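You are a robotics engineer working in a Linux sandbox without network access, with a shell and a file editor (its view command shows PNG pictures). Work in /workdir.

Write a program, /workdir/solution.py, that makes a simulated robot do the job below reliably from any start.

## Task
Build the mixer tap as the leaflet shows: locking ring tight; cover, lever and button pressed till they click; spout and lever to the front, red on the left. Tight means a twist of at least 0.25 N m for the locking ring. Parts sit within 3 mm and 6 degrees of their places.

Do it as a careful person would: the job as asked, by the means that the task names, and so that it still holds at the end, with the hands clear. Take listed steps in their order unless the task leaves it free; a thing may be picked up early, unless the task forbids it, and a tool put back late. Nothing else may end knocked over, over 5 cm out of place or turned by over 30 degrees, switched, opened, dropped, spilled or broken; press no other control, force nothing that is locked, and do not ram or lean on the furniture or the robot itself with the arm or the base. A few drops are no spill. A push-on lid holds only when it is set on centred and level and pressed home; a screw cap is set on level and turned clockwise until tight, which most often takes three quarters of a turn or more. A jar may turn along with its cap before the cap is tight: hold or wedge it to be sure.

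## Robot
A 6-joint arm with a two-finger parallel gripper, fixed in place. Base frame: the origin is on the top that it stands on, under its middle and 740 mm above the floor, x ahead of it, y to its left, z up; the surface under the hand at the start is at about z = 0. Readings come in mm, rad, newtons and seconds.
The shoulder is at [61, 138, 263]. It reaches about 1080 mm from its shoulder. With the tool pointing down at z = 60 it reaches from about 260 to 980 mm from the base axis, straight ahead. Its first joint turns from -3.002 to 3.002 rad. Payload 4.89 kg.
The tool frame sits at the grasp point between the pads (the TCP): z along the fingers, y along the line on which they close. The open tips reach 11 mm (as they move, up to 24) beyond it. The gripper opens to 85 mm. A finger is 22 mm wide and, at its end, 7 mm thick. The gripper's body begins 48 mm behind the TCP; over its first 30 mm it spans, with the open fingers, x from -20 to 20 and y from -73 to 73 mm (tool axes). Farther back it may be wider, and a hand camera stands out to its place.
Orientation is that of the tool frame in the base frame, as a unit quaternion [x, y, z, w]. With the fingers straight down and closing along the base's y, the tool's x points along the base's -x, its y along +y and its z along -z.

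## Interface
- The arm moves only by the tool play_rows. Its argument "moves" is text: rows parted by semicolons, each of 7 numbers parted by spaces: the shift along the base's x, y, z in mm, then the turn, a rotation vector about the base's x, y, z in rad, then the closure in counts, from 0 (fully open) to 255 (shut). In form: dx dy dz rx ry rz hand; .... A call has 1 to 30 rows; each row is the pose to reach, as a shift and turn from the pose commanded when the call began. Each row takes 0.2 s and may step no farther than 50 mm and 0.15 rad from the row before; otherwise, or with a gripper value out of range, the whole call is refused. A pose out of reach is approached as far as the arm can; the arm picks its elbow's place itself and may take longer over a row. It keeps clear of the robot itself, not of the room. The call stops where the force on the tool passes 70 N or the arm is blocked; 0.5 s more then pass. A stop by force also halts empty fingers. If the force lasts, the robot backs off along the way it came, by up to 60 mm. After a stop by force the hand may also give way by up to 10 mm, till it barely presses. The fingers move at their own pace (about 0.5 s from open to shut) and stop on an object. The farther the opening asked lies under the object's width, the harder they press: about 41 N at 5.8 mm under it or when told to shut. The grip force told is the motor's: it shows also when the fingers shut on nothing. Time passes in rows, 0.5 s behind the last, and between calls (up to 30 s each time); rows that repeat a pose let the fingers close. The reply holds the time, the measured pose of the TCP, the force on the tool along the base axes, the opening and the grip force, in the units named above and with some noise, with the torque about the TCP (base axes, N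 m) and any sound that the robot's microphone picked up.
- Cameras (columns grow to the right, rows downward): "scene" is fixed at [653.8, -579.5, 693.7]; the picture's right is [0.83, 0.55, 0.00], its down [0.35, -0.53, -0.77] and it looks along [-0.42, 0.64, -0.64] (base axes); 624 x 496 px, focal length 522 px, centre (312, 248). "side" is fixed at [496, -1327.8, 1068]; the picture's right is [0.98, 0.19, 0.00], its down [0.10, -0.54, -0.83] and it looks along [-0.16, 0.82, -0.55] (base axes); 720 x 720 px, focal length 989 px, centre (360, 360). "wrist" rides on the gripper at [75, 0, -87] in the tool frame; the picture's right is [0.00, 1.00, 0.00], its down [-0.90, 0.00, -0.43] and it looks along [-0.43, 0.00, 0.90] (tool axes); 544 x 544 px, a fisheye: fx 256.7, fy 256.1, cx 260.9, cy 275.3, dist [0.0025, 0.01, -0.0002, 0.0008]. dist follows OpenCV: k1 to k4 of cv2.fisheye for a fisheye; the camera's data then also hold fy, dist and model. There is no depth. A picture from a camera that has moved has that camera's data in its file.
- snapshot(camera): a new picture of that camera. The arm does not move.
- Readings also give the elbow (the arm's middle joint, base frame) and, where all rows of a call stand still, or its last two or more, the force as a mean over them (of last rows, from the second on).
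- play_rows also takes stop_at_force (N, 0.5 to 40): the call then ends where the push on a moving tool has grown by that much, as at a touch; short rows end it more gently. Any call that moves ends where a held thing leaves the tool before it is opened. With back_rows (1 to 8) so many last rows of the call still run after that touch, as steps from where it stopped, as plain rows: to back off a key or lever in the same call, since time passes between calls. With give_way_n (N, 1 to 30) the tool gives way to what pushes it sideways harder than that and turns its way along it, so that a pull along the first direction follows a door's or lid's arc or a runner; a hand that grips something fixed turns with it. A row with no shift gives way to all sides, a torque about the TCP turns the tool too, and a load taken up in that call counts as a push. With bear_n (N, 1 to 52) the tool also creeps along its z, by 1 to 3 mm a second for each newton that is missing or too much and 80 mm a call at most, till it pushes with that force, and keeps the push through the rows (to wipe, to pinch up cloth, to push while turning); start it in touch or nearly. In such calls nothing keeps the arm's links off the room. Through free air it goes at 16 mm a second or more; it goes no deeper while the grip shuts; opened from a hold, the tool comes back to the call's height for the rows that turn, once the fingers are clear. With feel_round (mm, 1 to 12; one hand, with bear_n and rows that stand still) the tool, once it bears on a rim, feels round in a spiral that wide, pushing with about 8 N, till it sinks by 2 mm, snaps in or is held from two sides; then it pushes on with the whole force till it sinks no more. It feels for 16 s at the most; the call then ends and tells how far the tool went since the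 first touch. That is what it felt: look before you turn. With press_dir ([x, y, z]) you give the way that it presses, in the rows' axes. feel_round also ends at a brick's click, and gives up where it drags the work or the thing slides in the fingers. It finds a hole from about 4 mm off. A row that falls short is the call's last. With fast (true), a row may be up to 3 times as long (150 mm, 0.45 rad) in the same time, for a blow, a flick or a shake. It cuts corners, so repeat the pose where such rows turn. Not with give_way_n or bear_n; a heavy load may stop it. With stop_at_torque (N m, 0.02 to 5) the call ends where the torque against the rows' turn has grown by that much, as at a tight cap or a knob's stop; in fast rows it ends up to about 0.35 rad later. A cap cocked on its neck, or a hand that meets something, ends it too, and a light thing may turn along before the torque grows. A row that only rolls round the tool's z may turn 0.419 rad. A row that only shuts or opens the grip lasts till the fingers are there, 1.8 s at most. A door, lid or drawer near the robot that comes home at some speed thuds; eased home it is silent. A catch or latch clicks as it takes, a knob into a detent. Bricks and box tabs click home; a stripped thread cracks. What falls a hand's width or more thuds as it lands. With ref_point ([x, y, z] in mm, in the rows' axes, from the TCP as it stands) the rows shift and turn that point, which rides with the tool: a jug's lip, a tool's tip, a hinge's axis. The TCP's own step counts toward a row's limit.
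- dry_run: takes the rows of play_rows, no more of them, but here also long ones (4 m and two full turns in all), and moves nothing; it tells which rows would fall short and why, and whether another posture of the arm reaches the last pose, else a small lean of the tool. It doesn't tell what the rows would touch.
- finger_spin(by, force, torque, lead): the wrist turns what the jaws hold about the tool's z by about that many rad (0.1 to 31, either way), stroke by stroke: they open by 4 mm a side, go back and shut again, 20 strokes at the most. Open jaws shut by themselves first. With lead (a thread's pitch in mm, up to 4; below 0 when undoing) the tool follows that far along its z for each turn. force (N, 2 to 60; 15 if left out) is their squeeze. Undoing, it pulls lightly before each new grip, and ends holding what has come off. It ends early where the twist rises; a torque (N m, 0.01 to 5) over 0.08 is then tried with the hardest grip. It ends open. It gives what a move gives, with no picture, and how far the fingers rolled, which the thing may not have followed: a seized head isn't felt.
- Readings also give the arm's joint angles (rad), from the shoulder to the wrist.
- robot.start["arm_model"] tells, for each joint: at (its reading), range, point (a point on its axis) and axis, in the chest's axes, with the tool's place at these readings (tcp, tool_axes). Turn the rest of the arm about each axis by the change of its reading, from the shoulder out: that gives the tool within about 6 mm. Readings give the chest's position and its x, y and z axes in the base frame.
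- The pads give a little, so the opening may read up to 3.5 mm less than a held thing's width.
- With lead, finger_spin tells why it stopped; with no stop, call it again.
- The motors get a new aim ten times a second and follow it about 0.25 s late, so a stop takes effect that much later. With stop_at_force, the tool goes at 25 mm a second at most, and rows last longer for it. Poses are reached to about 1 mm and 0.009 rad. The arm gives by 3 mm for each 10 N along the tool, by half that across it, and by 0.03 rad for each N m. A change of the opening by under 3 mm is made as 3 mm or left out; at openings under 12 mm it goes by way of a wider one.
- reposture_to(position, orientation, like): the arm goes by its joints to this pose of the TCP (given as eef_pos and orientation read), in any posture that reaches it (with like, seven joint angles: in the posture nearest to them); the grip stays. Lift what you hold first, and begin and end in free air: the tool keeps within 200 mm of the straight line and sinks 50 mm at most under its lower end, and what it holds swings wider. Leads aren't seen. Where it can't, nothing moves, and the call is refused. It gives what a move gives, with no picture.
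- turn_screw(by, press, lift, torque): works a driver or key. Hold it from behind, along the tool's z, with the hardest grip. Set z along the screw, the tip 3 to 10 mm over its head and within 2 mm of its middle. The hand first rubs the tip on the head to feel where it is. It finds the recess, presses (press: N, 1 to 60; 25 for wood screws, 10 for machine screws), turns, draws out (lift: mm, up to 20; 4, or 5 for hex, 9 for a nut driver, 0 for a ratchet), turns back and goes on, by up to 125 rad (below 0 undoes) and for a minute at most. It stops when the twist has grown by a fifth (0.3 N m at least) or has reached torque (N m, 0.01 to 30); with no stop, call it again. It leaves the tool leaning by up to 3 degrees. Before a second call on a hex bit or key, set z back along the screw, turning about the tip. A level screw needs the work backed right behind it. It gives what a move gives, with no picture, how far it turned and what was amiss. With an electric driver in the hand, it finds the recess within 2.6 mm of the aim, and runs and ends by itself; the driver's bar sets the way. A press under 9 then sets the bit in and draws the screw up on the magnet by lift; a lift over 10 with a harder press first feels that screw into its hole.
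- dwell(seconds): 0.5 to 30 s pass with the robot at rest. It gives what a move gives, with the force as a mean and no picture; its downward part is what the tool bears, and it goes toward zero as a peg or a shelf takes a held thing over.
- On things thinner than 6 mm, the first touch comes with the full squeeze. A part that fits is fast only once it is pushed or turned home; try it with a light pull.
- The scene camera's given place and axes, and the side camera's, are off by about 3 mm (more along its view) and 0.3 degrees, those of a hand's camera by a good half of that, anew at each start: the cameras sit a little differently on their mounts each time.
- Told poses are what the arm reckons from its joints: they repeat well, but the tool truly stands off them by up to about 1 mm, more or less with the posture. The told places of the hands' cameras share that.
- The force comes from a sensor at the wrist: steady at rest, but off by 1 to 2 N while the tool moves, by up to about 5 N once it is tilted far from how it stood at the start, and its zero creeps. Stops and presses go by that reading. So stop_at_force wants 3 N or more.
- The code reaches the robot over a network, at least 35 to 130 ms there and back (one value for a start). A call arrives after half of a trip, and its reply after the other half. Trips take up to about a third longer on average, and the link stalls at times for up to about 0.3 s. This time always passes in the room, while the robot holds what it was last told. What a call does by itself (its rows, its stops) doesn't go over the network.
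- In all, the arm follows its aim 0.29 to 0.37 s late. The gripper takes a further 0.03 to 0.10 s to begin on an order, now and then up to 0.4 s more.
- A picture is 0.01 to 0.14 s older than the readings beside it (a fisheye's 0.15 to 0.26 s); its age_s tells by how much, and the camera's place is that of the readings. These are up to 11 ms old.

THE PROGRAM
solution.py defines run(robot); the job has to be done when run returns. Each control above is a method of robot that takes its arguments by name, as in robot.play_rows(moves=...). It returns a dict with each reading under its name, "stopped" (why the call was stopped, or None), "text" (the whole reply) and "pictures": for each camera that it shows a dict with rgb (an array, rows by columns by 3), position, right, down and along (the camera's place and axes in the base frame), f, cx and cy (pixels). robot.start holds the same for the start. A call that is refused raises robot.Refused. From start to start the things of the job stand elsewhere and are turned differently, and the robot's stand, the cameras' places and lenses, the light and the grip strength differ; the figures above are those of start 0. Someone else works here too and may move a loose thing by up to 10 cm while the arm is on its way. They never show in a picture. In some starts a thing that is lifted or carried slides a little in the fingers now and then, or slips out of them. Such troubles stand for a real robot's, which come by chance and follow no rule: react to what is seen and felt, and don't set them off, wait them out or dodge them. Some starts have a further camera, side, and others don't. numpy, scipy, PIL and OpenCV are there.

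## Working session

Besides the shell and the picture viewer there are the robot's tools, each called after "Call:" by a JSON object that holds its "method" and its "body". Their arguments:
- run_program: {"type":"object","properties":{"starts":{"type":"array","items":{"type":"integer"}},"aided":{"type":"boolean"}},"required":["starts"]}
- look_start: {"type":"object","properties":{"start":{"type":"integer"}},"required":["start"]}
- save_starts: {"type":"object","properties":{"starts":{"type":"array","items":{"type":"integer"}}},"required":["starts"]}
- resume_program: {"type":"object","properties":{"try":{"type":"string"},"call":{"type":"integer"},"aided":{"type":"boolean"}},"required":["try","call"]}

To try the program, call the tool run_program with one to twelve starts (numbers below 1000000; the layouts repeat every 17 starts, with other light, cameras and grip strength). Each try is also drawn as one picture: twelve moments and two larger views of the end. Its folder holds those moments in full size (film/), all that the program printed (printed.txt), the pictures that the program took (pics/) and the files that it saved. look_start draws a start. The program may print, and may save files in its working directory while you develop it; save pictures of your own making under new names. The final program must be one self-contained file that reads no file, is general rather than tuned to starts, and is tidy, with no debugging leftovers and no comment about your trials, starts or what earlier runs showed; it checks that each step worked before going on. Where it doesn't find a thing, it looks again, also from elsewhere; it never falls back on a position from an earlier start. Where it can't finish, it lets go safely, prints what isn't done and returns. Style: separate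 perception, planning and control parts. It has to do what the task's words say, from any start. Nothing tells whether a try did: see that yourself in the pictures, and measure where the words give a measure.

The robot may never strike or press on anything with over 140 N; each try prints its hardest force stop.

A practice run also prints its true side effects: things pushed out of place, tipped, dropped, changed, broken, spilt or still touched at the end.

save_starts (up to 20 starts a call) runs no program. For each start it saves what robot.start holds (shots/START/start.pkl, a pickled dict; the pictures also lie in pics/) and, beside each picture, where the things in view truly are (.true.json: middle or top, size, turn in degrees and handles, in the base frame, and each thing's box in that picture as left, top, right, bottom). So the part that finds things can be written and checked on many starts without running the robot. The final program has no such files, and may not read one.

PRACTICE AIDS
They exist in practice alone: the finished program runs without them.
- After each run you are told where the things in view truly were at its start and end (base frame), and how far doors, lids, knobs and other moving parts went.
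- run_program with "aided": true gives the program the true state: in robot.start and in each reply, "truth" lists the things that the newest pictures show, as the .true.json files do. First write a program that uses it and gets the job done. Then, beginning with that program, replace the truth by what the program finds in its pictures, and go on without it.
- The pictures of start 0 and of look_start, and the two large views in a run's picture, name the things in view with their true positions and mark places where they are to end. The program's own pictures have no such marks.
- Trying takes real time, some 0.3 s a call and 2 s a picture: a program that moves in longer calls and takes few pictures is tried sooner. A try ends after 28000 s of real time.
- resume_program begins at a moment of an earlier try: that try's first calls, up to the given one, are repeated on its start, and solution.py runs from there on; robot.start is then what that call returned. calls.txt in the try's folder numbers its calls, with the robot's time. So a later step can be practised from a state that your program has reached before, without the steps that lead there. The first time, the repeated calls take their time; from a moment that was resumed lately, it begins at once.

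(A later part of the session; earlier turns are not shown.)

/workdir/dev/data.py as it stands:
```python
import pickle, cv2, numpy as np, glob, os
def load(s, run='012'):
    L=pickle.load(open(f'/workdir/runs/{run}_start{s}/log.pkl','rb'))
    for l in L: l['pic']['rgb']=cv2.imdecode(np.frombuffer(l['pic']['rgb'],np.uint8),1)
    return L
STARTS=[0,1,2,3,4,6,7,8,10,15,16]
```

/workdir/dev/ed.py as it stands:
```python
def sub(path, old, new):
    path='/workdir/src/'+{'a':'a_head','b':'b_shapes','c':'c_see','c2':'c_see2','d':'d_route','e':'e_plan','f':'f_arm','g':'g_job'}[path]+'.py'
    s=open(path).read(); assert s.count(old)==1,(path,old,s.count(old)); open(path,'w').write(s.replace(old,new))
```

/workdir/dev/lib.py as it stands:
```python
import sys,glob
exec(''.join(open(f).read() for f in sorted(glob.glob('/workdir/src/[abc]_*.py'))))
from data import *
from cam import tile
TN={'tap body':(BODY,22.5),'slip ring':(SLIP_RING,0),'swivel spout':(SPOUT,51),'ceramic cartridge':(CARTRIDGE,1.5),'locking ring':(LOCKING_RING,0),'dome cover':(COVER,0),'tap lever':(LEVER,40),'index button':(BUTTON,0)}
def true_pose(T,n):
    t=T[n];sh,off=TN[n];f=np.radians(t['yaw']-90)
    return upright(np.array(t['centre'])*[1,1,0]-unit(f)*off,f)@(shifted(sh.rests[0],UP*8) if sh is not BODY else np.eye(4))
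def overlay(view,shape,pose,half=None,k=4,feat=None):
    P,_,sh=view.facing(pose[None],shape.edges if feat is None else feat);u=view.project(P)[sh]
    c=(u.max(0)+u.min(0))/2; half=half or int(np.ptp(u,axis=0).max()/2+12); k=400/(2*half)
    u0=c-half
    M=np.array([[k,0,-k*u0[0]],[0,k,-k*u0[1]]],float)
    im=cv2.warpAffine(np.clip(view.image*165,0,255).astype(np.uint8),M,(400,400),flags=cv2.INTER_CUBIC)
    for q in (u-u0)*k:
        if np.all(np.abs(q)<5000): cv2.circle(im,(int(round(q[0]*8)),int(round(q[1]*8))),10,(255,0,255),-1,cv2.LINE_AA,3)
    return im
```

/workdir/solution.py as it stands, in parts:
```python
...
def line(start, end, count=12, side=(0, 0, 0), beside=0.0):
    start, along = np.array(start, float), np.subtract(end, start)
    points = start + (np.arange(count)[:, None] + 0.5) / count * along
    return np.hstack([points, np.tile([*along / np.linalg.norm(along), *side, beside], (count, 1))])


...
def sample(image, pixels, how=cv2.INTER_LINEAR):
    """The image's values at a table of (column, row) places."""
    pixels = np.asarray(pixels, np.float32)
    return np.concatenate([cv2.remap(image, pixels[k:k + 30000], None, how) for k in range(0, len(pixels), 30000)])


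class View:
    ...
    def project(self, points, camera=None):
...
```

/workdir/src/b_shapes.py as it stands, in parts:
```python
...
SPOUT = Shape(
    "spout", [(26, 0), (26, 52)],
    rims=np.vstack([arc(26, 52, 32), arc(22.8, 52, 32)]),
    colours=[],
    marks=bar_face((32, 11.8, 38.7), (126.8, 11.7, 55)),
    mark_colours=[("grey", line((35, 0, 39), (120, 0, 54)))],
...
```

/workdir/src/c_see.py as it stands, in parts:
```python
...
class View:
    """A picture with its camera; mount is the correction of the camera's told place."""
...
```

```bash
cd /workdir; grep -E 'STEP|Trying|TRUTH|spot|search|stand up|above|grip' runs/046_start60/log.txt | cut -c1-200 | head -60
```

```text
STEP lever
   spot lever 0.61 [449.5 328.4  31.7] tilt 167.2 [0.72, 0.61] [-2.2 1.2 -30.8 | -120.1 -126.3 15.9]
   stand up: pick lean 0 put lean 77 tilt 167 -> 97 [-3.   0.  19.5  1. ]
Trying again: the fingers met something beside the lever.
STEP lever
   spot lever 0.60 [449.4 328.   31.9] tilt 165.4 [0.75, 0.6] [-1.1 0.0 0.5 | 1.0 2.2 0.6]
   stand up: pick lean 46 put lean 40 tilt 165 -> 103 [-6.   0.  19.5  1. ]
Trying again: the fingers met something beside the lever.
STEP lever
   TRUTH leaflet [557.0, 482.0, 133.0] -> [561.0, 484.0, 133.0] yaw -88.0 -87.0 tilt 0
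   spot lever 0.59 [450.5 329.4  28.4] tilt 165.2 [0.76, 0.59] [1.0 1.5 -3.5 | 0.4 0.3 -0.1]
   stand up: pick lean 0 put lean 75 tilt 165 -> 96 [-3.   0.  19.5  1. ]
   TRUTH tap lever [419.0, 298.0, 20.0] -> [277.0, 203.0, 24.0] yaw 138.0 -122.0 tilt 90
   search lever [314. 233.  30.] [([382, 394, 39], 32, 0.52), ([273, 401, 35], 12, 0.51), ([342, 391, 23], 68, 0.47)]
   spot lever 0.24 [380.2 390.6  41.3] tilt 32.7 [0.24, 0.3] [-2.3 -3.7 2.5 | -0.4 -0.5 -4.8]
   spot lever 0.32 [390.1 412.5  21.9] tilt 10.6 [0.22, 0.32, 0.32] [7.6 18.2 -16.9 | 17.4 14.5 2.4]
   spot lever 0.21 [380.5 390.4  41.2] tilt 33.8 [0.24, 0.3, 0.21, 0.14] [-2.0 -3.9 2.4 | -1.3 -1.4 -5.3]
   spot lever 0.26 [275.6 409.4  39.8] tilt 170.9 [0.27, 0.26] [7.4 8.5 -22.4 | -164.7 17.8 -14.7]
   spot lever 0.31 [271.8 411.   28. ] tilt 1.6 [0.19, 0.33, 0.31] [-0.8 10.0 -6.5 | 13.6 2.2 13.0]
   spot lever 0.29 [272.4 411.7  27.9] tilt 12.5 [0.29, 0.31, 0.29, 0.22] [-0.2 10.7 -6.7 | 8.9 13.5 14.1]
   spot lever 0.26 [317.8 402.4  15.1] tilt 90.9 [0.26, 0.4] [-94.4 0.8 -28.5 | 38.8 38.9 -156.8]
   spot lever 0.38 [317.4 402.4  14.7] tilt 90.3 [0.27, 0.42, 0.38] [-94.8 0.8 -29.3 | 39.8 38.0 -156.5]
   spot lever 0.22 [326.3 399.8  31.2] tilt 89.6 [0.22, 0.24, 0.38, 0.0] [-86.2 0.4 -9.0 | 34.1 36.0 -162.1]
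   search lever [314. 233.  30.] [([274, 394, 40], 25, 0.52), ([271, 399, 35], 13, 0.5), ([276, 397, 38], 166, 0.48)]
   spot lever 0.17 [276.  409.5  40.3] tilt 23.6 [0.27, 0.17] [-3.6 18.2 29.8 | -163.0 -13.4 26.3]
   spot lever 0.33 [270.9 414.   21. ] tilt 12.8 [0.25, 0.33, 0.37] [-8.7 22.6 10.6 | -154.7 -9.8 -2.6]
   spot lever 0.21 [279.7 410.5  32. ] tilt 19.8 [0.21, 0.22, 0.32, 0.09] [0.1 19.1 21.6 | -165.6 -13.9 21.1]
   spot lever 0.29 [316.5 402.9  13.7] tilt 91.4 [0.29, 0.48] [3.5 -2.5 6.0 | -13.7 20.2 13.4]
   spot lever 0.39 [317.3 400.7  18.4] tilt 91.2 [0.2, 0.48, 0.39] [4.1 -4.1 9.1 | -13.4 18.1 12.4]
   spot lever 0.27 [319.6 402.3  14.3] tilt 89.9 [0.27, 0.31, 0.36, 0.0] [6.1 -2.0 4.3 | -14.3 16.7 11.2]
   spot lever 0.29 [274.5 409.1  34. ] tilt 20.7 [0.31, 0.29] [-3.1 22.4 -7.3 | 2.0 -3.7 -6.3]
   spot lever 0.29 [275.5 407.4  39.6] tilt 23.6 [0.29, 0.29, 0.23] [-2.2 20.7 -1.8 | 3.1 -0.5 -5.7]
   spot lever 0.29 [271.7 411.9  23.9] tilt 11.5 [0.29, 0.3, 0.31, 0.1] [-6.0 25.2 -17.5 | -6.5 -19.2 -9.5]
   search lever [303. 769.   0.] [([381, 568, 41], 34, 0.57), ([269, 568, 38], 32, 0.52), ([274, 569, 42], 25, 0.49)]
   spot lever 0.25 [353.2 563.1   9.5] tilt 92.6 [0.25, 0.28] [11.0 -15.1 -39.1 | 65.2 21.3 -3.8]
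   spot lever 0.15 [373.6 566.3  38.6] tilt 34.5 [0.16, 0.13, 0.15] [-6.9 -2.0 -2.7 | 0.7 0.8 -0.1]
   spot lever 0.14 [280.4 565.6  32.9] tilt 45.2 [0.19, 0.14] [11.3 -2.1 -5.0 | 9.2 21.6 -12.9]
   spot lever 0.12 [276.9 567.3  36.6] tilt 32.7 [0.15, 0.0, 0.12] [7.9 -0.4 -1.3 | 0.6 0.1 -17.2]
   search lever [303. 189.   0.] [([381, 388, 41], 34, 0.58), ([275, 386, 41], 24, 0.46), ([336, 390, 31], 110, 0.46)]
   spot lever 0.46 [277.3 204.6  21.3] tilt 90.4 [0.47, 0.46] [1.6 2.1 -1.8 | -2.0 2.2 -0.3]
   spot lever 0.50 [276.  203.7  21.1] tilt 91.3 [0.49, 0.5, 0.56] [0.0 1.1 1.1 | 1.4 -1.2 -0.1]
   stand up: pick lean 0 put lean 55 tilt 91 -> 36 [-0.  -0.  16.3  1. ]
   TRUTH tap lever [277.0, 203.0, 24.0] -> [337.0, 188.0, 19.0] yaw -122.0 -82.0 tilt 24
   TRUTH index button [405.0, 180.0, 16.0] -> [407.0, 178.0, 16.0] yaw 143.0 144.0 tilt 0
   search lever [337. 205.  36.] [([370, 192, 42], 24, 0.67), ([371, 192, 37], 0, 0.61), ([371, 192, 37], 150, 0.57)]
   spot lever 0.65 [370.5 192.7  40.9] tilt 23.3 [0.74, 0.65] [0.4 0.7 -0.8 | 1.3 1.0 0.3]
   grip yaw -15 lean 0 room 14.0
   above 0.67 last 0.64 [370.5 192.7  40.5] tilt 22.9 [0.1 -0.0 -0.4 | 1.1 0.6 0.6]
   TRUTH tap lever [337.0, 188.0, 19.0] -> [313.0, 480.0, 184.0] yaw -82.0 -92.0 tilt 4
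STEP button
   TRUTH tap lever [313.0, 480.0, 184.0] -> [314.0, 478.0, 153.0] yaw -92.0 -88.0 tilt 0
   spot button 0.50 [406.2 176.9  22. ] tilt 22.4 [0.5, 0.51] [-0.3 -1.0 5.3 | -23.2 -9.7 96.9]
   spot button 0.80 [405.9 177.1  22.4] tilt 1.0 [0.8, 0.2, 0.91] [1.5 -1.5 0.1 | 0.6 0.2 0.9]
   grip yaw 0 lean 0 room 3.7
   above 0.87 last 0.87 [405.7 177.2  22.3] tilt 0.8 [-0.2 0.1 -0.1 | -0.4 0.0 0.0]
   TRUTH index button [407.0, 178.0, 16.0] -> [352.0, 477.0, 184.0] yaw 144.0 -90.0 tilt 0
   TRUTH index button [352.0, 477.0, 184.0] -> [354.0, 479.0, 160.0] yaw -90.0 -89.0 tilt 0
```

```bash
cd /workdir; cat build.sh; ./build.sh final; awk 'length>120{print FILENAME": "FNR": "length}' solution.py; python3 -m pyflakes solution.py 2>&1 | head; python3 - <<'E'
import re,ast
s=open('solution.py').read(); t=ast.parse(s)
names=set()
for n in ast.walk(t):
    if isinstance(n,(ast.FunctionDef,ast.ClassDef)): names.add(n.name)
    if isinstance(n,ast.Name) and isinstance(n.ctx,ast.Store): names.add(n.id)
    if isinstance(n,ast.arg): names.add(n.arg)
    if isinstance(n,ast.alias): names.add(n.asname or n.name)
print([n for n in names if len(re.findall(r'\b'+n+r'\b',s))<2])
E
wc -l solution.py; grep -n -i 'dbg\|log(\|record(\|truth' solution.py; tail -14 solution.py
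```

```text
#!/bin/sh
cd /workdir
cat src/[a-z]_*.py > /tmp/all.py
if [ "$1" = final ]; then grep -v '# DBG$' /tmp/all.py | python3 -c "
import sys,re
print(re.sub(r'\n{4,}','\n\n\n',sys.stdin.read()).rstrip())" > solution.py; else cp /tmp/all.py solution.py; fi
python3 -c "import ast;ast.parse(open('solution.py').read())" && python3 -m pyflakes solution.py 2>/dev/null; wc -l solution.py
1778 solution.py
solution.py: 375: 123
solution.py: 706: 121
python3.13: No module named pyflakes
['run']
1778 solution.py
        if askew:
            raise GiveUp(f"the {' and the '.join(askew)} may sit askew")


def run(robot):
    job = Job(robot)
    try:
        job.build()
        print("The tap is built.")
    except (Setback, GiveUp, robot.Refused) as trouble:
        job.let_go()
        missing = [step.shape.name for step in STEPS if step not in job.built]
        print(f"Stopped: {trouble}. Not done: {', '.join(missing) or 'the last check'}.")
    job.arm.rise(min(280, ceiling(job.arm.pose[:3, 3])))
```

```bash
cd /workdir; sed -n '375p;706p' solution.py; cd dev; python3 - <<'E'
from ed import sub
sub('c','''        return ((sample(self.colours[name], self.project(points)) * shows).sum(axis=1) + 1e-6) / (shows.sum(axis=1) + 1e-6)
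''','''        seen = sample(self.colours[name], self.project(points)) * shows
        return (seen.sum(axis=1) + 1e-6) / (shows.sum(axis=1) + 1e-6)
''')
sub('d','''        features += [line((shape.radius, side, 0.6 * z), (length + 5, side, z), 9) for side in (-half_width, half_width)]
''','''        features += [line((shape.radius, y, 0.6 * z), (length + 5, y, z), 9) for y in (-half_width, half_width)]
''')
E
cd ..; ./build.sh
```

```text
        return ((sample(self.colours[name], self.project(points)) * shows).sum(axis=1) + 1e-6) / (shows.sum(axis=1) + 1e-6)
        features += [line((shape.radius, side, 0.6 * z), (length + 5, side, z), 9) for side in (-half_width, half_width)]
1829 solution.py
```

Call:
{"method": "run_program", "body": {"starts": [52,55,62,63,64,65,66,67,68,69,70,71]}}

```text
start 52: the program ran to its end; ended at 468 s after 255 calls; force stops 0; side effects: none; picture: runs/047_start52/film.png
truly, at the start (base frame, mm): slip ring middle [214.0, 236.0, 19.0], turned -79.0 degrees; swivel spout middle [318.0, 128.0, 35.0], turned -79.0 degrees; ceramic cartridge middle [383.0, 235.0, 44.0], turned -178.0 degrees; locking ring middle [211.0, -307.0, 21.0], turned 67.0 degrees; dome cover middle [242.0, -429.0, 23.0], turned -97.0 degrees; tap lever middle [366.0, -468.0, 30.0], turned -54.0 degrees; index button middle [241.0, -507.0, 16.0], turned -102.0 degrees; leaflet middle [561.0, -82.0, 133.0], turned -90.0 degrees; tap body middle [331.0, -120.0, 53.0], turned -90.0 degrees; spout board middle [285.0, 183.0, 19.0], turned -79.0 degrees
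truly, at the end (base frame, mm): slip ring middle [353.0, -120.0, 39.0], turned -113.0 degrees; swivel spout middle [302.0, -119.0, 70.0], turned -91.0 degrees; ceramic cartridge middle [352.0, -120.0, 111.0], turned -90.0 degrees; dome cover middle [353.0, -120.0, 111.0], turned -11.0 degrees; tap lever middle [314.0, -120.0, 153.0], turned -90.0 degrees; index button middle [354.0, -120.0, 160.0], turned -91.0 degrees; tap body middle [331.0, -120.0, 53.0], turned -90.0 degrees; leaflet middle [561.0, -82.0, 133.0], turned -90.0 degrees; spout board middle [286.0, 183.0, 19.0], turned -79.0 degrees; lever board middle [303.0, -425.0, 11.0], turned -97.0 degrees
The tap is built.

start 55: the program ran to its end; ended at 461 s after 250 calls; force stops 0; side effects: none; picture: runs/047_start55/film.png
truly, at the start (base frame, mm): slip ring middle [2.0, 315.0, 19.0], turned -58.0 degrees; swivel spout middle [139.0, 252.0, 35.0], turned -58.0 degrees; ceramic cartridge middle [85.0, 418.0, 44.0], turned 39.0 degrees; locking ring middle [468.0, -17.0, 21.0], turned -162.0 degrees; dome cover middle [520.0, -137.0, 23.0], turned 43.0 degrees; tap lever middle [637.0, -101.0, 30.0], turned 100.0 degrees; index button middle [385.0, -54.0, 16.0], turned -103.0 degrees; leaflet middle [468.0, 313.0, 133.0], turned -44.0 degrees; spout board middle [88.0, 291.0, 19.0], turned -58.0 degrees; tap body middle [319.0, 149.0, 53.0], turned -45.0 degrees
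truly, at the end (base frame, mm): slip ring middle [335.0, 165.0, 39.0], turned -90.0 degrees; swivel spout middle [298.0, 129.0, 70.0], turned -46.0 degrees; ceramic cartridge middle [334.0, 164.0, 111.0], turned -45.0 degrees; locking ring middle [334.0, 165.0, 108.0], turned -118.0 degrees; dome cover middle [334.0, 165.0, 111.0], turned 116.0 degrees; tap lever middle [306.0, 137.0, 153.0], turned -46.0 degrees; index button middle [335.0, 165.0, 160.0], turned -48.0 degrees; tap body middle [319.0, 149.0, 53.0], turned -45.0 degrees; leaflet middle [468.0, 313.0, 133.0], turned -44.0 degrees; spout board middle [89.0, 292.0, 19.0], turned -58.0 degrees; lever board middle [501.0, -69.0, 11.0], turned -50.0 degrees
The tap is built.

start 62: the program ran to its end; ended at 440 s after 243 calls; force stops 0; side effects: none; picture: runs/047_start62/film.png
truly, at the start (base frame, mm): slip ring middle [235.0, 315.0, 19.0], turned -84.0 degrees; swivel spout middle [330.0, 199.0, 35.0], turned -84.0 degrees; ceramic cartridge middle [305.0, 275.0, 44.0], turned -133.0 degrees; locking ring middle [381.0, -287.0, 21.0], turned 25.0 degrees; dome cover middle [284.0, -306.0, 23.0], turned 64.0 degrees; tap lever middle [345.0, -391.0, 30.0], turned -87.0 degrees; index button middle [235.0, -387.0, 16.0], turned -119.0 degrees; leaflet middle [558.0, -25.0, 133.0], turned -91.0 degrees; lever board middle [311.0, -312.0, 11.0], turned -87.0 degrees; tap body middle [330.0, -20.0, 53.0], turned -90.0 degrees
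truly, at the end (base frame, mm): slip ring middle [353.0, -21.0, 39.0], turned -102.0 degrees; swivel spout middle [302.0, -19.0, 70.0], turned -91.0 degrees; ceramic cartridge middle [351.0, -20.0, 111.0], turned -90.0 degrees; locking ring middle [353.0, -20.0, 108.0], turned 34.0 degrees; dome cover middle [353.0, -20.0, 111.0], turned 134.0 degrees; tap lever middle [313.0, -21.0, 153.0], turned -90.0 degrees; index button middle [353.0, -20.0, 160.0], turned -89.0 degrees; tap body middle [331.0, -20.0, 53.0], turned -90.0 degrees; leaflet middle [558.0, -25.0, 133.0], turned -91.0 degrees; spout board middle [302.0, 257.0, 19.0], turned -84.0 degrees; lever board middle [311.0, -312.0, 11.0], turned -87.0 degrees
The tap is built.

start 63: the program ran to its end; ended at 467 s after 246 calls; force stops 0; side effects: none; picture: runs/047_start63/film.png
truly, at the start (base frame, mm): slip ring middle [245.0, 264.0, 19.0], turned -96.0 degrees; swivel spout middle [316.0, 131.0, 35.0], turned -95.0 degrees; ceramic cartridge middle [363.0, 209.0, 44.0], turned -21.0 degrees; locking ring middle [291.0, -370.0, 21.0], turned -15.0 degrees; dome cover middle [231.0, -510.0, 23.0], turned 98.0 degrees; tap lever middle [350.0, -485.0, 30.0], turned -90.0 degrees; index button middle [387.0, -427.0, 16.0], turned 160.0 degrees; leaflet middle [552.0, -120.0, 133.0], turned -90.0 degrees; tap body middle [331.0, -120.0, 53.0], turned -90.0 degrees
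truly, at the end (base frame, mm): slip ring middle [353.0, -119.0, 39.0], turned -128.0 degrees; swivel spout middle [302.0, -119.0, 70.0], turned -90.0 degrees; ceramic cartridge middle [351.0, -119.0, 111.0], turned -89.0 degrees; locking ring middle [353.0, -118.0, 108.0], turned 23.0 degrees; dome cover middle [353.0, -118.0, 111.0], turned -145.0 degrees; tap lever middle [313.0, -119.0, 153.0], turned -89.0 degrees; index button middle [353.0, -119.0, 160.0], turned -88.0 degrees; tap body middle [330.0, -119.0, 53.0], turned -89.0 degrees; leaflet middle [552.0, -120.0, 133.0], turned -90.0 degrees; lever board middle [320.0, -405.0, 11.0], turned -90.0 degrees; spout board middle [298.0, 193.0, 19.0], turned -96.0 degrees
The tap is built.

start 64: the program ran to its end; ended at 438 s after 244 calls; force stops 0; side effects: none; picture: runs/047_start64/film.png
truly, at the start (base frame, mm): slip ring middle [-6.0, 321.0, 19.0], turned -49.0 degrees; swivel spout middle [138.0, 280.0, 35.0], turned -49.0 degrees; ceramic cartridge middle [89.0, 441.0, 44.0], turned 136.0 degrees; locking ring middle [496.0, 10.0, 21.0], turned 53.0 degrees; dome cover middle [470.0, -131.0, 23.0], turned -173.0 degrees; tap lever middle [562.0, -103.0, 30.0], turned -133.0 degrees; index button middle [412.0, -67.0, 16.0], turned -89.0 degrees; spout board middle [82.0, 310.0, 19.0], turned -49.0 degrees; leaflet middle [522.0, 250.0, 133.0], turned -39.0 degrees; tap body middle [319.0, 149.0, 53.0], turned -45.0 degrees
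truly, at the end (base frame, mm): slip ring middle [334.0, 166.0, 39.0], turned -79.0 degrees; swivel spout middle [297.0, 130.0, 70.0], turned -46.0 degrees; ceramic cartridge middle [333.0, 164.0, 111.0], turned -45.0 degrees; locking ring middle [334.0, 166.0, 108.0], turned 90.0 degrees; dome cover middle [334.0, 166.0, 111.0], turned -129.0 degrees; tap lever middle [306.0, 137.0, 153.0], turned -45.0 degrees; index button middle [334.0, 165.0, 160.0], turned -45.0 degrees; tap body middle [318.0, 150.0, 53.0], turned -45.0 degrees; leaflet middle [522.0, 250.0, 133.0], turned -39.0 degrees; spout board middle [81.0, 310.0, 19.0], turned -49.0 degrees; lever board middle [486.0, -97.0, 11.0], turned -38.0 degrees
The tap is built.

start 65: the program ran to its end; ended at 471 s after 250 calls; force stops 0; side effects: none; picture: runs/047_start65/film.png
truly, at the start (base frame, mm): slip ring middle [779.0, -245.0, 19.0], turned -179.0 degrees; swivel spout middle [656.0, -330.0, 35.0], turned -179.0 degrees; ceramic cartridge middle [720.0, -320.0, 44.0], turned -84.0 degrees; locking ring middle [275.0, -398.0, 21.0], turned 123.0 degrees; dome cover middle [260.0, -239.0, 23.0], turned -18.0 degrees; tap lever middle [148.0, -393.0, 30.0], turned -37.0 degrees; index button middle [287.0, -311.0, 16.0], turned -69.0 degrees
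truly, at the end (base frame, mm): slip ring middle [480.0, -353.0, 39.0], turned 87.0 degrees; swivel spout middle [481.0, -302.0, 70.0], turned 178.0 degrees; ceramic cartridge middle [479.0, -352.0, 111.0], turned 180.0 degrees; locking ring middle [480.0, -353.0, 108.0], turned 96.0 degrees; dome cover middle [480.0, -353.0, 111.0], turned -41.0 degrees; tap lever middle [480.0, -313.0, 153.0], turned 180.0 degrees; index button middle [479.0, -353.0, 160.0], turned -177.0 degrees; tap body middle [480.0, -331.0, 53.0], turned 180.0 degrees; leaflet middle [480.0, -552.0, 133.0], turned -180.0 degrees; spout board middle [715.0, -306.0, 19.0], turned -179.0 degrees; lever board middle [188.0, -316.0, 11.0], turned -180.0 degrees
The tap is built.

start 66: the program ran to its end; ended at 466 s after 307 calls; force stops 0; side effects: none; picture: runs/047_start66/film.png
truly, at the start (base frame, mm): slip ring middle [253.0, 525.0, 19.0], turned -89.0 degrees; swivel spout middle [339.0, 402.0, 35.0], turned -88.0 degrees; ceramic cartridge middle [291.0, 463.0, 44.0], turned 71.0 degrees; locking ring middle [236.0, -90.0, 21.0], turned -143.0 degrees; dome cover middle [364.0, -104.0, 23.0], turned -178.0 degrees; tap lever middle [373.0, -197.0, 30.0], turned 98.0 degrees; index button middle [429.0, -93.0, 16.0], turned -135.0 degrees; leaflet middle [558.0, 187.0, 133.0], turned -92.0 degrees; tap body middle [331.0, 180.0, 53.0], turned -90.0 degrees
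truly, at the end (base frame, mm): slip ring middle [354.0, 180.0, 39.0], turned -170.0 degrees; swivel spout middle [302.0, 180.0, 70.0], turned -91.0 degrees; ceramic cartridge middle [352.0, 180.0, 111.0], turned -90.0 degrees; locking ring middle [353.0, 180.0, 108.0], turned -96.0 degrees; dome cover middle [353.0, 180.0, 111.0], turned -138.0 degrees; tap lever middle [314.0, 180.0, 153.0], turned -90.0 degrees; index button middle [354.0, 180.0, 160.0], turned -90.0 degrees; tap body middle [331.0, 180.0, 53.0], turned -90.0 degrees; leaflet middle [558.0, 187.0, 133.0], turned -92.0 degrees; spout board middle [315.0, 461.0, 19.0], turned -89.0 degrees; lever board middle [320.0, -105.0, 11.0], turned -90.0 degrees
The tap is built.

start 67: the program ran to its end; ended at 611 s after 319 calls; force stops 1, the hardest at 70 N; side effects: none; picture: runs/047_start67/film.png
truly, at the start (base frame, mm): slip ring middle [226.0, 396.0, 19.0], turned -83.0 degrees; swivel spout middle [322.0, 282.0, 35.0], turned -83.0 degrees; ceramic cartridge middle [372.0, 405.0, 44.0], turned 92.0 degrees; locking ring middle [234.0, -193.0, 21.0], turned 112.0 degrees; dome cover middle [234.0, -311.0, 23.0], turned 151.0 degrees; tap lever middle [372.0, -240.0, 30.0], turned 111.0 degrees; index button middle [319.0, -108.0, 16.0], turned -101.0 degrees; leaflet middle [551.0, 64.0, 133.0], turned -91.0 degrees; tap body middle [331.0, 80.0, 53.0], turned -90.0 degrees
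truly, at the end (base frame, mm): slip ring middle [353.0, 79.0, 39.0], turned -132.0 degrees; swivel spout middle [302.0, 81.0, 70.0], turned -92.0 degrees; ceramic cartridge middle [351.0, 80.0, 111.0], turned -90.0 degrees; locking ring middle [353.0, 80.0, 108.0], turned 157.0 degrees; dome cover middle [353.0, 80.0, 111.0], turned -133.0 degrees; tap lever middle [312.0, 81.0, 153.0], turned -91.0 degrees; index button middle [352.0, 80.0, 160.0], turned -90.0 degrees; tap body middle [330.0, 80.0, 53.0], turned -90.0 degrees; leaflet middle [551.0, 64.0, 133.0], turned -91.0 degrees; spout board middle [292.0, 339.0, 19.0], turned -83.0 degrees; lever board middle [314.0, -209.0, 11.0], turned -90.0 degrees
Trying again: the arm was stopped on its way.
Trying again: the arm was stopped on its way.
Trying again: the fingers met something beside the button.
The tap is built.

start 68: the program ran to its end; ended at 506 s after 277 calls; force stops 0; side effects: none; picture: runs/047_start68/film.png
truly, at the start (base frame, mm): slip ring middle [-10.0, 345.0, 19.0], turned -57.0 degrees; swivel spout middle [127.0, 284.0, 35.0], turned -57.0 degrees; ceramic cartridge middle [121.0, 391.0, 44.0], turned -152.0 degrees; locking ring middle [457.0, 8.0, 21.0], turned -79.0 degrees; dome cover middle [387.0, -81.0, 23.0], turned -77.0 degrees; tap lever middle [584.0, -108.0, 30.0], turned 29.0 degrees; index button middle [526.0, -187.0, 16.0], turned 54.0 degrees; leaflet middle [417.0, 368.0, 133.0], turned -46.0 degrees; tap body middle [319.0, 149.0, 53.0], turned -45.0 degrees; lever board middle [513.0, -60.0, 11.0], turned -45.0 degrees; spout board middle [76.0, 322.0, 19.0], turned -57.0 degrees
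truly, at the end (base frame, mm): slip ring middle [335.0, 165.0, 39.0], turned -91.0 degrees; swivel spout middle [299.0, 129.0, 70.0], turned -45.0 degrees; ceramic cartridge middle [334.0, 164.0, 111.0], turned -45.0 degrees; locking ring middle [334.0, 165.0, 108.0], turned -42.0 degrees; dome cover middle [334.0, 165.0, 111.0], turned 56.0 degrees; tap lever middle [307.0, 136.0, 153.0], turned -43.0 degrees; index button middle [335.0, 165.0, 160.0], turned -45.0 degrees; tap body middle [319.0, 149.0, 53.0], turned -45.0 degrees; leaflet middle [417.0, 368.0, 133.0], turned -46.0 degrees; lever board middle [513.0, -60.0, 11.0], turned -45.0 degrees; spout board middle [76.0, 322.0, 19.0], turned -57.0 degrees
Trying again: the fingers met something beside the cover.
The tap is built.

start 69: the program ran to its end; ended at 657 s after 762 calls; force stops 0; side effects: none; picture: runs/047_start69/film.png
truly, at the start (base frame, mm): slip ring middle [214.0, 236.0, 19.0], turned -79.0 degrees; swivel spout middle [318.0, 128.0, 35.0], turned -79.0 degrees; ceramic cartridge middle [383.0, 235.0, 44.0], turned -178.0 degrees; locking ring middle [211.0, -307.0, 21.0], turned 67.0 degrees; dome cover middle [242.0, -429.0, 23.0], turned -97.0 degrees; tap lever middle [366.0, -468.0, 30.0], turned -54.0 degrees; index button middle [241.0, -507.0, 16.0], turned -102.0 degrees; lever board middle [303.0, -425.0, 11.0], turned -97.0 degrees
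truly, at the end (base frame, mm): slip ring middle [354.0, -120.0, 39.0], turned -112.0 degrees; swivel spout middle [325.0, 122.0, 46.0], turned -71.0 degrees; ceramic cartridge middle [383.0, 234.0, 44.0], turned -178.0 degrees; locking ring middle [211.0, -307.0, 21.0], turned 67.0 degrees; dome cover middle [242.0, -429.0, 23.0], turned -97.0 degrees; tap lever middle [366.0, -468.0, 30.0], turned -54.0 degrees; index button middle [241.0, -507.0, 16.0], turned -102.0 degrees; spout board middle [285.0, 183.0, 19.0], turned -79.0 degrees; tap body middle [331.0, -120.0, 53.0], turned -90.0 degrees; leaflet middle [561.0, -82.0, 133.0], turned -90.0 degrees
Trying again: the spout was not lifted.
Trying again: the fingers met something beside the spout.
Trying again: the spout is out of reach.
Trying again: the spout is out of reach.
Trying again: the spout is out of reach.
Trying again: the spout is out of reach.
Trying again: the spout is out of reach.
Trying again: the spout is out of reach.
Trying again: the spout is out of reach.
Trying again: the spout is out of reach.
Trying again: the spout is out of reach.
Trying again: the spout is out of reach.
Stopped: the spout could not be fitted. Not done: spout, cartridge, locking ring, cover, lever, button.

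start 70: the program ran to its end; ended at 502 s after 288 calls; force stops 0; side effects: none; picture: runs/047_start70/film.png
truly, at the start (base frame, mm): slip ring middle [227.0, 401.0, 19.0], turned -88.0 degrees; swivel spout middle [315.0, 280.0, 35.0], turned -88.0 degrees; ceramic cartridge middle [313.0, 342.0, 44.0], turned -160.0 degrees; locking ring middle [326.0, -96.0, 21.0], turned 51.0 degrees; dome cover middle [422.0, -276.0, 23.0], turned -34.0 degrees; tap lever middle [368.0, -178.0, 30.0], turned 93.0 degrees; index button middle [253.0, -308.0, 16.0], turned -6.0 degrees; leaflet middle [561.0, 84.0, 133.0], turned -91.0 degrees; tap body middle [331.0, 80.0, 53.0], turned -90.0 degrees
truly, at the end (base frame, mm): slip ring middle [353.0, 79.0, 39.0], turned -136.0 degrees; swivel spout middle [301.0, 81.0, 70.0], turned -93.0 degrees; ceramic cartridge middle [351.0, 79.0, 111.0], turned -92.0 degrees; locking ring middle [352.0, 79.0, 108.0], turned -7.0 degrees; dome cover middle [352.0, 79.0, 111.0], turned -45.0 degrees; tap lever middle [312.0, 79.0, 153.0], turned -91.0 degrees; index button middle [352.0, 79.0, 160.0], turned -91.0 degrees; tap body middle [330.0, 80.0, 53.0], turned -91.0 degrees; leaflet middle [561.0, 84.0, 133.0], turned -91.0 degrees; spout board middle [289.0, 339.0, 19.0], turned -88.0 degrees; lever board middle [320.0, -205.0, 11.0], turned -90.0 degrees
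Trying again: the fingers met something beside the spout.
Trying again: the fingers met something beside the cover.
The tap is built.

start 71: the program ran to its end; ended at 466 s after 259 calls; force stops 0; side effects: none; picture: runs/047_start71/film.png
truly, at the start (base frame, mm): slip ring middle [-10.0, 363.0, 19.0], turned -54.0 degrees; swivel spout middle [130.0, 310.0, 35.0], turned -54.0 degrees; ceramic cartridge middle [107.0, 387.0, 44.0], turned 105.0 degrees; locking ring middle [452.0, 57.0, 21.0], turned -39.0 degrees; dome cover middle [400.0, -72.0, 23.0], turned -169.0 degrees; tap lever middle [575.0, -20.0, 30.0], turned 82.0 degrees; index button middle [395.0, 34.0, 16.0], turned -10.0 degrees; lever board middle [477.0, -25.0, 11.0], turned -45.0 degrees; leaflet middle [440.0, 341.0, 133.0], turned -45.0 degrees; tap body middle [283.0, 184.0, 53.0], turned -45.0 degrees
truly, at the end (base frame, mm): slip ring middle [299.0, 201.0, 39.0], turned -91.0 degrees; swivel spout middle [262.0, 165.0, 70.0], turned -46.0 degrees; ceramic cartridge middle [298.0, 199.0, 111.0], turned -45.0 degrees; locking ring middle [299.0, 200.0, 108.0], turned -3.0 degrees; dome cover middle [299.0, 200.0, 111.0], turned -93.0 degrees; tap lever middle [271.0, 172.0, 153.0], turned -45.0 degrees; index button middle [299.0, 200.0, 160.0], turned -47.0 degrees; tap body middle [283.0, 184.0, 53.0], turned -45.0 degrees; leaflet middle [440.0, 341.0, 133.0], turned -45.0 degrees; spout board middle [76.0, 345.0, 19.0], turned -54.0 degrees; lever board middle [477.0, -25.0, 11.0], turned -45.0 degrees
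The tap is built.
```

```bash
cd /workdir; grep -n -m1 -A48 'STEP spout' runs/047_start69/log.txt | cut -c1-250; echo; grep -n -B14 -A8 -m1 'hardest' runs/047_start67/log.txt | cut -c1-300
```

```text
52:STEP spout
53-      t74 [413.5 130.6 148.6] F[-0.3 -0.3  0.4] w85.1 
54-      picture
55-      t77 [342.5 134.5 148.8] F[ 0.9 -0.8  0. ] w85.1 
56-      picture
57-   spot spout 0.71 [367.9 136.   62.1] tilt 4.1 [0.71, 0.72] [-0.4 -0.4 1.5 | -1.7 -0.5 -0.3]
58-   grip yaw -80 lean 0 room 34.0
59-      t81 [365.9 135.6 126.7] F[ 0.7 -0.7  0.6] w85.1 
60-      t82 [366.8 135.5 124.2] F[ 0.7 -0.4  0.3] w85.1 
61-      picture
62-   above 0.72 last 0.76 [368.2 136.2  61.3] tilt 3.1 [0.3 0.2 -0.8 | 0.4 0.9 0.3]
63-   settled 0.71 [0.0 -0.1 -0.1 | 1.2 0.1 0.0]
64-      t84 [367.7 136.   94.1] F[0.4 0.  0.7] w65.3 
65-      t87 [367.8 136.   69.3] F[0.1 0.  1.6] w65.3 
66-      t88 [367.9 135.9  70.3] F[0.7 0.3 0.3] w65.3 
67-      t89 [368.6 135.8  71.2] F[ 0.3 -0.3  4. ] w52.8 
68-      t90 [368.5 135.7  71.3] F[ 0.5 -0.1  4.3] w52.8 
69-      t92 [370.3 136.   73.4] F[ 0.4  0.2 -2.4] w52.8 
70-      t94 [370.2 136.3 130.7] F[ 0.  -0.5  0.4] w41.6 stopped in row 8: the held thing left the tool; the commanded pose is now the measured one
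71-Trying again: the spout was not lifted.
72-      t95 [370.2 136.4 130.8] F[-0.1 -0.6  0.5] w53.5 
73-STEP spout
74-      t98 [445.6 137.4 249.5] F[0.  0.2 0.3] w85.1 
75-      picture
76-   search spout [371. 136.  70.] [([350, 130, 65], 31, 0.66), ([350, 128, 61], 30, 0.65)]
77-      t114 [400.7 118.4 141. ] F[ 0.7 -0.8  0.8] w85.1 
78-      picture
79-      t117 [329.2 124.9 140.2] F[ 0.5 -0.5  0.4] w85.1 
80-      picture
81-   spot spout 0.54 [355.6 132.   83.8] tilt 35.7 [0.54, 0.59] [5.7 2.2 18.3 | 9.0 -1.9 5.1]
82-      t129 [357.   -0.8 139.8] F[ 0.3 -0.6  1. ] w85.1 
83-      t131 [353.5 -25.4 139.7] F[ 0.1 -0.4  1.3] w85.1 
84-      picture
85-   spot spout 0.37 [365.  133.5  58.9] tilt 20.1 [0.41, 0.37, 0.0] [15.1 3.7 -6.5 | 0.1 11.3 1.2]
86-      t141 [336.1 102.5 140.4] F[ 0.1 -0.4  0.8] w85.1 
87-      picture
88-   spot spout 0.28 [353.2 137.8  78.7] tilt 25.3 [0.35, 0.28, 0.47, 0.1] [3.3 8.0 13.2 | 1.9 6.6 7.2]
89-      t153 [426.3 132.  231.4] F[-0.4 -1.   0. ] w85.1 
90-      t155 [445.2 137.7 250.4] F[ 0.2 -0.6  0. ] w85.1 
91-      picture
92-   search spout [370. 136. 131.] [([351, 129, 68], 34, 0.61), ([351, 129, 61], 27, 0.57)]
93-      t170 [446.  138.1 250.4] F[ 0.1 -0.7  0.6] w85.1 
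94-      picture
95-   search spout [371. 137.   9.] [([350, 129, 58], 27, 0.6), ([349, 129, 64], 24, 0.59)]
96-      t186 [445.7 138.  190.4] F[ 0.  -0.7  0.7] w85.1 
97-      picture
98-   search spout [371. 136.  70.] [([348, 129, 69], 35, 0.61), ([349, 129, 61], 27, 0.59), ([285, -24, 26], 77, 0.49)]
99-      t213 [350.6 -50.7 129.6] F[ 0.4 -0.1  0.8] w85.1 
100-      picture

242-   above 0.58 last 0.54 [ 335.1 -255.5   33.1] tilt 3.5 [0.1 -0.0 1.5 | 0.3 0.4 0.1]
243-   settled 0.57 [0.0 0.5 2.9 | -0.0 -3.5 -0.8]
244-      t398 [ 335.6 -255.    70.3] F[-0.1 -0.6  0.4] w52.5 
245-      t401 [ 335.  -255.4   37.1] F[-0.3 -0.4  0.6] w52.5 
246-      t402 [ 335.2 -255.3   37.9] F[-0.4 -0.6  0.5] w52.5 
247-      t404 [ 335.1 -255.2   37.9] F[-0.5 -0.5  0.7] w39.7 
248-      t405 [ 335.1 -255.2   37.9] F[-0.4 -0.2  1.4] w39.7 
249-      t406 [ 335.  -255.6   40.2] F[-0.2 -0.5 -0.3] w39.7 
250-      t408 [ 335.1 -254.7   83.9] F[-0.9 -0.8 -0.7] w36.8 
251-      t412 [357.3 -20.5 162.4] F[-0.8 -1.  -0.5] w36.8 
252-      t414 [354.6  74.4 199.8] F[  3.1 -15.5   9. ] w36.8 
253-Trying again: the arm was stopped on its way.
254-      t418 [ 339.7 -136.3  115.8] F[-0.8 -0.7 -0.3] w36.8 
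255-      t423 [ 339.6 -137.2   59.6] F[-0.5  0.3  0.1] w36.8 stopped in row 25: FORCE; 's line, as far along as the tool got
256:      t440 [ 341.6 -134.9   50.7] F[-0.4 -1.7  0.4] w36.8 the tool went since the first touch: [1.9, 2.5, -8.7] / stops so far: 1, the hardest at 70 N / stopped in row 6: the force on the tool passed its limit at 70 N (the readings are from after the stop); 
257-      t441 [ 341.5 -134.9   50.4] F[ 0.  -0.5  0.5] w48.3 stops so far: 1, the hardest at 70 N
258-      t442 [ 341.7 -134.5   75.1] F[-0.4 -0.1  0.7] w48.3 stops so far: 1, the hardest at 70 N
259-STEP lever
260-      t445 [ 402.4 -309.2  126.2] F[-0.2 -0.1  0.6] w85.1 stops so far: 1, the hardest at 70 N
261-      picture
262-      t448 [ 369.  -246.1  125.4] F[-0.3 -0.6  0.7] w85.1 stops so far: 1, the hardest at 70 N
263-      picture
264-   spot lever 0.00 [ 332.  -263.8   36.5] tilt 0.2 [0.01, 0.0] [-3.1 -8.8 0.5 | 0.2 -0.1 46.8]
```

View /workdir/runs/047_start69/film.png

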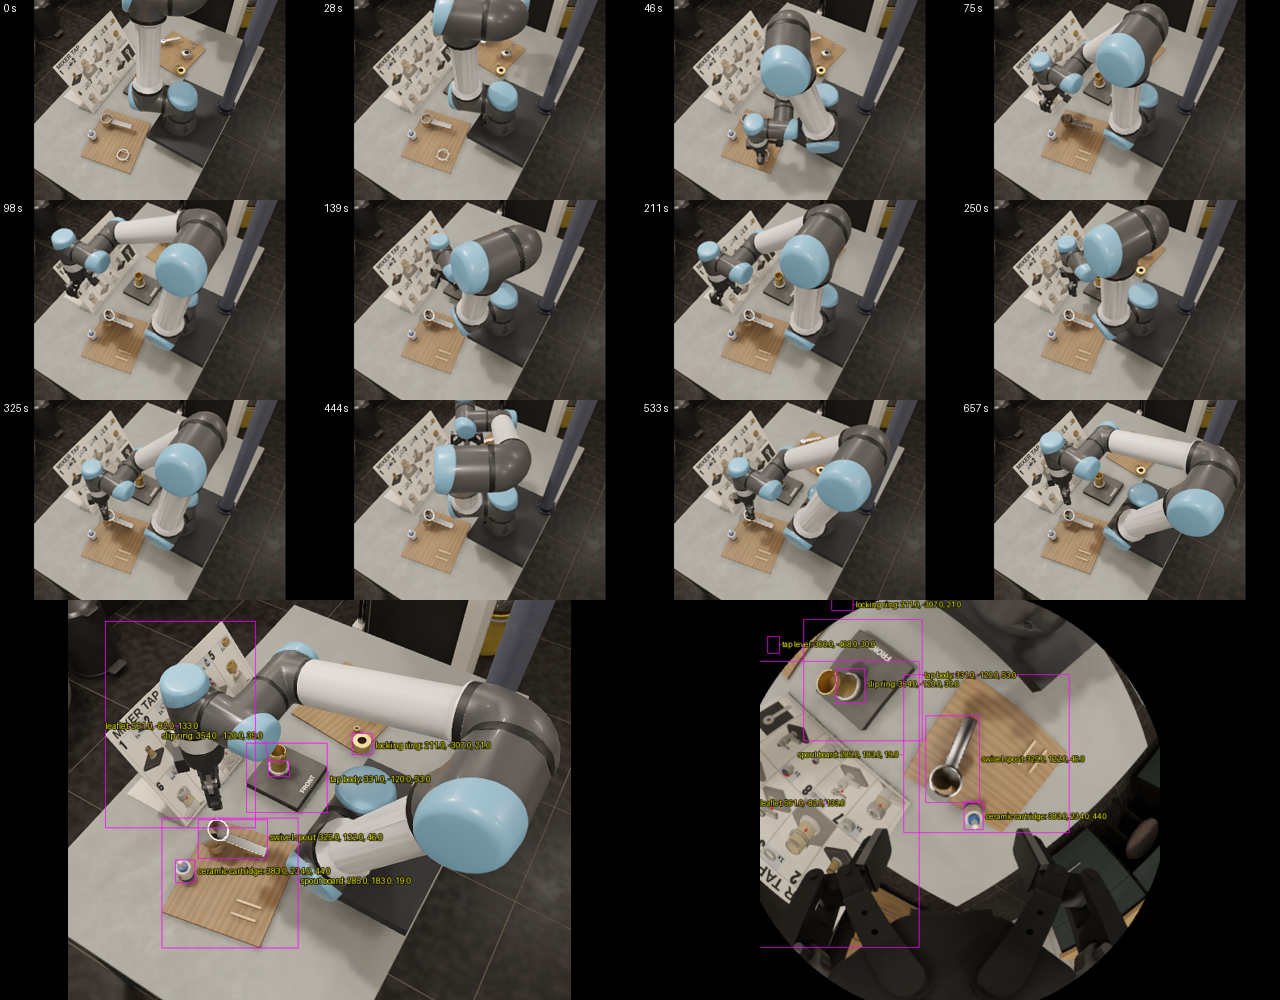

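```bash
cd /workdir; grep -E 'STEP|Trying|spot|search|stand up|above|grip|settled' runs/047_start69/log.txt | sed -n '12,42p' | cut -c1-170; cd dev; cat > w7.py <<'E'
from lib import *
from PIL import Image
L=load(69,'047')
R=[r for r in L if r['tag'] in('spot','above') and r['shape']=='spout']
print(len(R))
Image.fromarray(np.vstack([np.hstack([overlay(View(r['pic'],r['mount']),SPOUT,r['pose'],half=110) for r in R[k:k+4]]) for k in (0,4,8)])).save('/workdir/pics/w1.png')
E
python3 w7.py
```

```text
STEP spout
   search spout [371. 136.  70.] [([350, 130, 65], 31, 0.66), ([350, 128, 61], 30, 0.65)]
   spot spout 0.54 [355.6 132.   83.8] tilt 35.7 [0.54, 0.59] [5.7 2.2 18.3 | 9.0 -1.9 5.1]
   spot spout 0.37 [365.  133.5  58.9] tilt 20.1 [0.41, 0.37, 0.0] [15.1 3.7 -6.5 | 0.1 11.3 1.2]
   spot spout 0.28 [353.2 137.8  78.7] tilt 25.3 [0.35, 0.28, 0.47, 0.1] [3.3 8.0 13.2 | 1.9 6.6 7.2]
   search spout [370. 136. 131.] [([351, 129, 68], 34, 0.61), ([351, 129, 61], 27, 0.57)]
   search spout [371. 137.   9.] [([350, 129, 58], 27, 0.6), ([349, 129, 64], 24, 0.59)]
   search spout [371. 136.  70.] [([348, 129, 69], 35, 0.61), ([349, 129, 61], 27, 0.59), ([285, -24, 26], 77, 0.49)]
   spot spout 0.15 [285.3 -31.5  22.6] tilt 77.5 [0.21, 0.15] [94.7 -52.0 -7.4 | -5.4 1.3 -158.1]
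   spot spout 0.15 [285.3 -31.2  23.4] tilt 77.2 [0.21, 0.15, 0.0] [94.4 -51.3 -3.6 | -0.8 0.4 -157.8]
   spot spout 0.11 [369.6 -28.3  28.7] tilt 68.6 [0.11, 0.11] [-14.4 2.0 -0.5 | -0.3 0.6 12.0]
   spot spout 0.05 [207.6  39.1  73.7] tilt 4.4 [0.27, 0.05] [31.7 -24.1 24.0 | -4.9 81.7 -8.4]
   search spout [370. 136. 131.] [([348, 129, 69], 35, 0.62), ([349, 129, 61], 26, 0.58), ([378, -25, 27], 108, 0.4)]
   spot spout 0.16 [242.  -19.   66.5] tilt 21.2 [0.2, 0.16] [-10.5 7.8 0.2 | -0.2 -0.4 2.8]
   spot spout 0.15 [242.9 -17.9  64.4] tilt 23.2 [0.2, 0.15, 0.0] [-9.6 8.9 -1.9 | 2.1 -0.6 1.0]
   spot spout 0.37 [355.9 130.   76.2] tilt 26.0 [0.44, 0.37] [-27.5 -10.3 10.3 | 3.7 -2.7 0.5]
   spot spout 0.32 [357.  139.4  81.5] tilt 26.1 [0.13, 0.5, 0.32] [-26.4 -0.9 15.5 | -0.4 -4.5 4.6]
   spot spout 0.17 [383.1 140.4  64.1] tilt 16.5 [0.2, 0.17, 0.02, 0.22] [-0.2 0.1 -1.8 | -1.8 5.3 0.1]
   search spout [371. 137.   9.] [([348, 129, 68], 34, 0.64), ([348, 129, 65], 34, 0.63), ([287, -23, 27], 78, 0.48)]
   spot spout 0.07 [304.9 -20.1  60.9] tilt 14.4 [0.14, 0.07] [9.3 9.7 -0.3 | -7.9 8.5 -12.2]
   search spout [305. 169.  -0.] [([360, 124, 61], 24, 0.59), ([357, 127, 65], 24, 0.56)]
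   search spout [ 304. -411.   -0.] []
   search spout [ 294. -121.   -0.] []
   search spout [185.  29.  -0.] [([357, 149, 65], 23, 0.7), ([357, 152, 63], 22, 0.65), ([357, 153, 62], 5, 0.58)]
   spot spout 0.48 [357.4 128.3  79. ] tilt 27.7 [0.52, 0.48] [0.5 -20.8 13.8 | 2.2 -4.2 -9.5]
   spot spout 0.43 [353.1 135.   83.4] tilt 28.0 [0.33, 0.43, 0.53] [-3.8 -14.1 18.3 | 0.3 -5.3 -4.8]
   spot spout 0.43 [352.8 133.6  87.5] tilt 29.4 [0.43, 0.52, 0.48, 0.26] [-4.1 -15.5 22.4 | -2.2 -7.4 -7.7]
   grip yaw -100 lean 32 room 31.7
   above 0.48 last 0.14 [352.8 133.2  89.2] tilt 31.8 [-0.0 -0.4 1.8 | 0.7 -2.3 -0.4]
   spot spout 0.63 [353.2 129.6  89.2] tilt 31.0 [0.66, 0.63] [0.4 -4.0 1.7 | 2.4 -1.2 -1.1]
   grip yaw 80 lean 32 room 48.6
51
```

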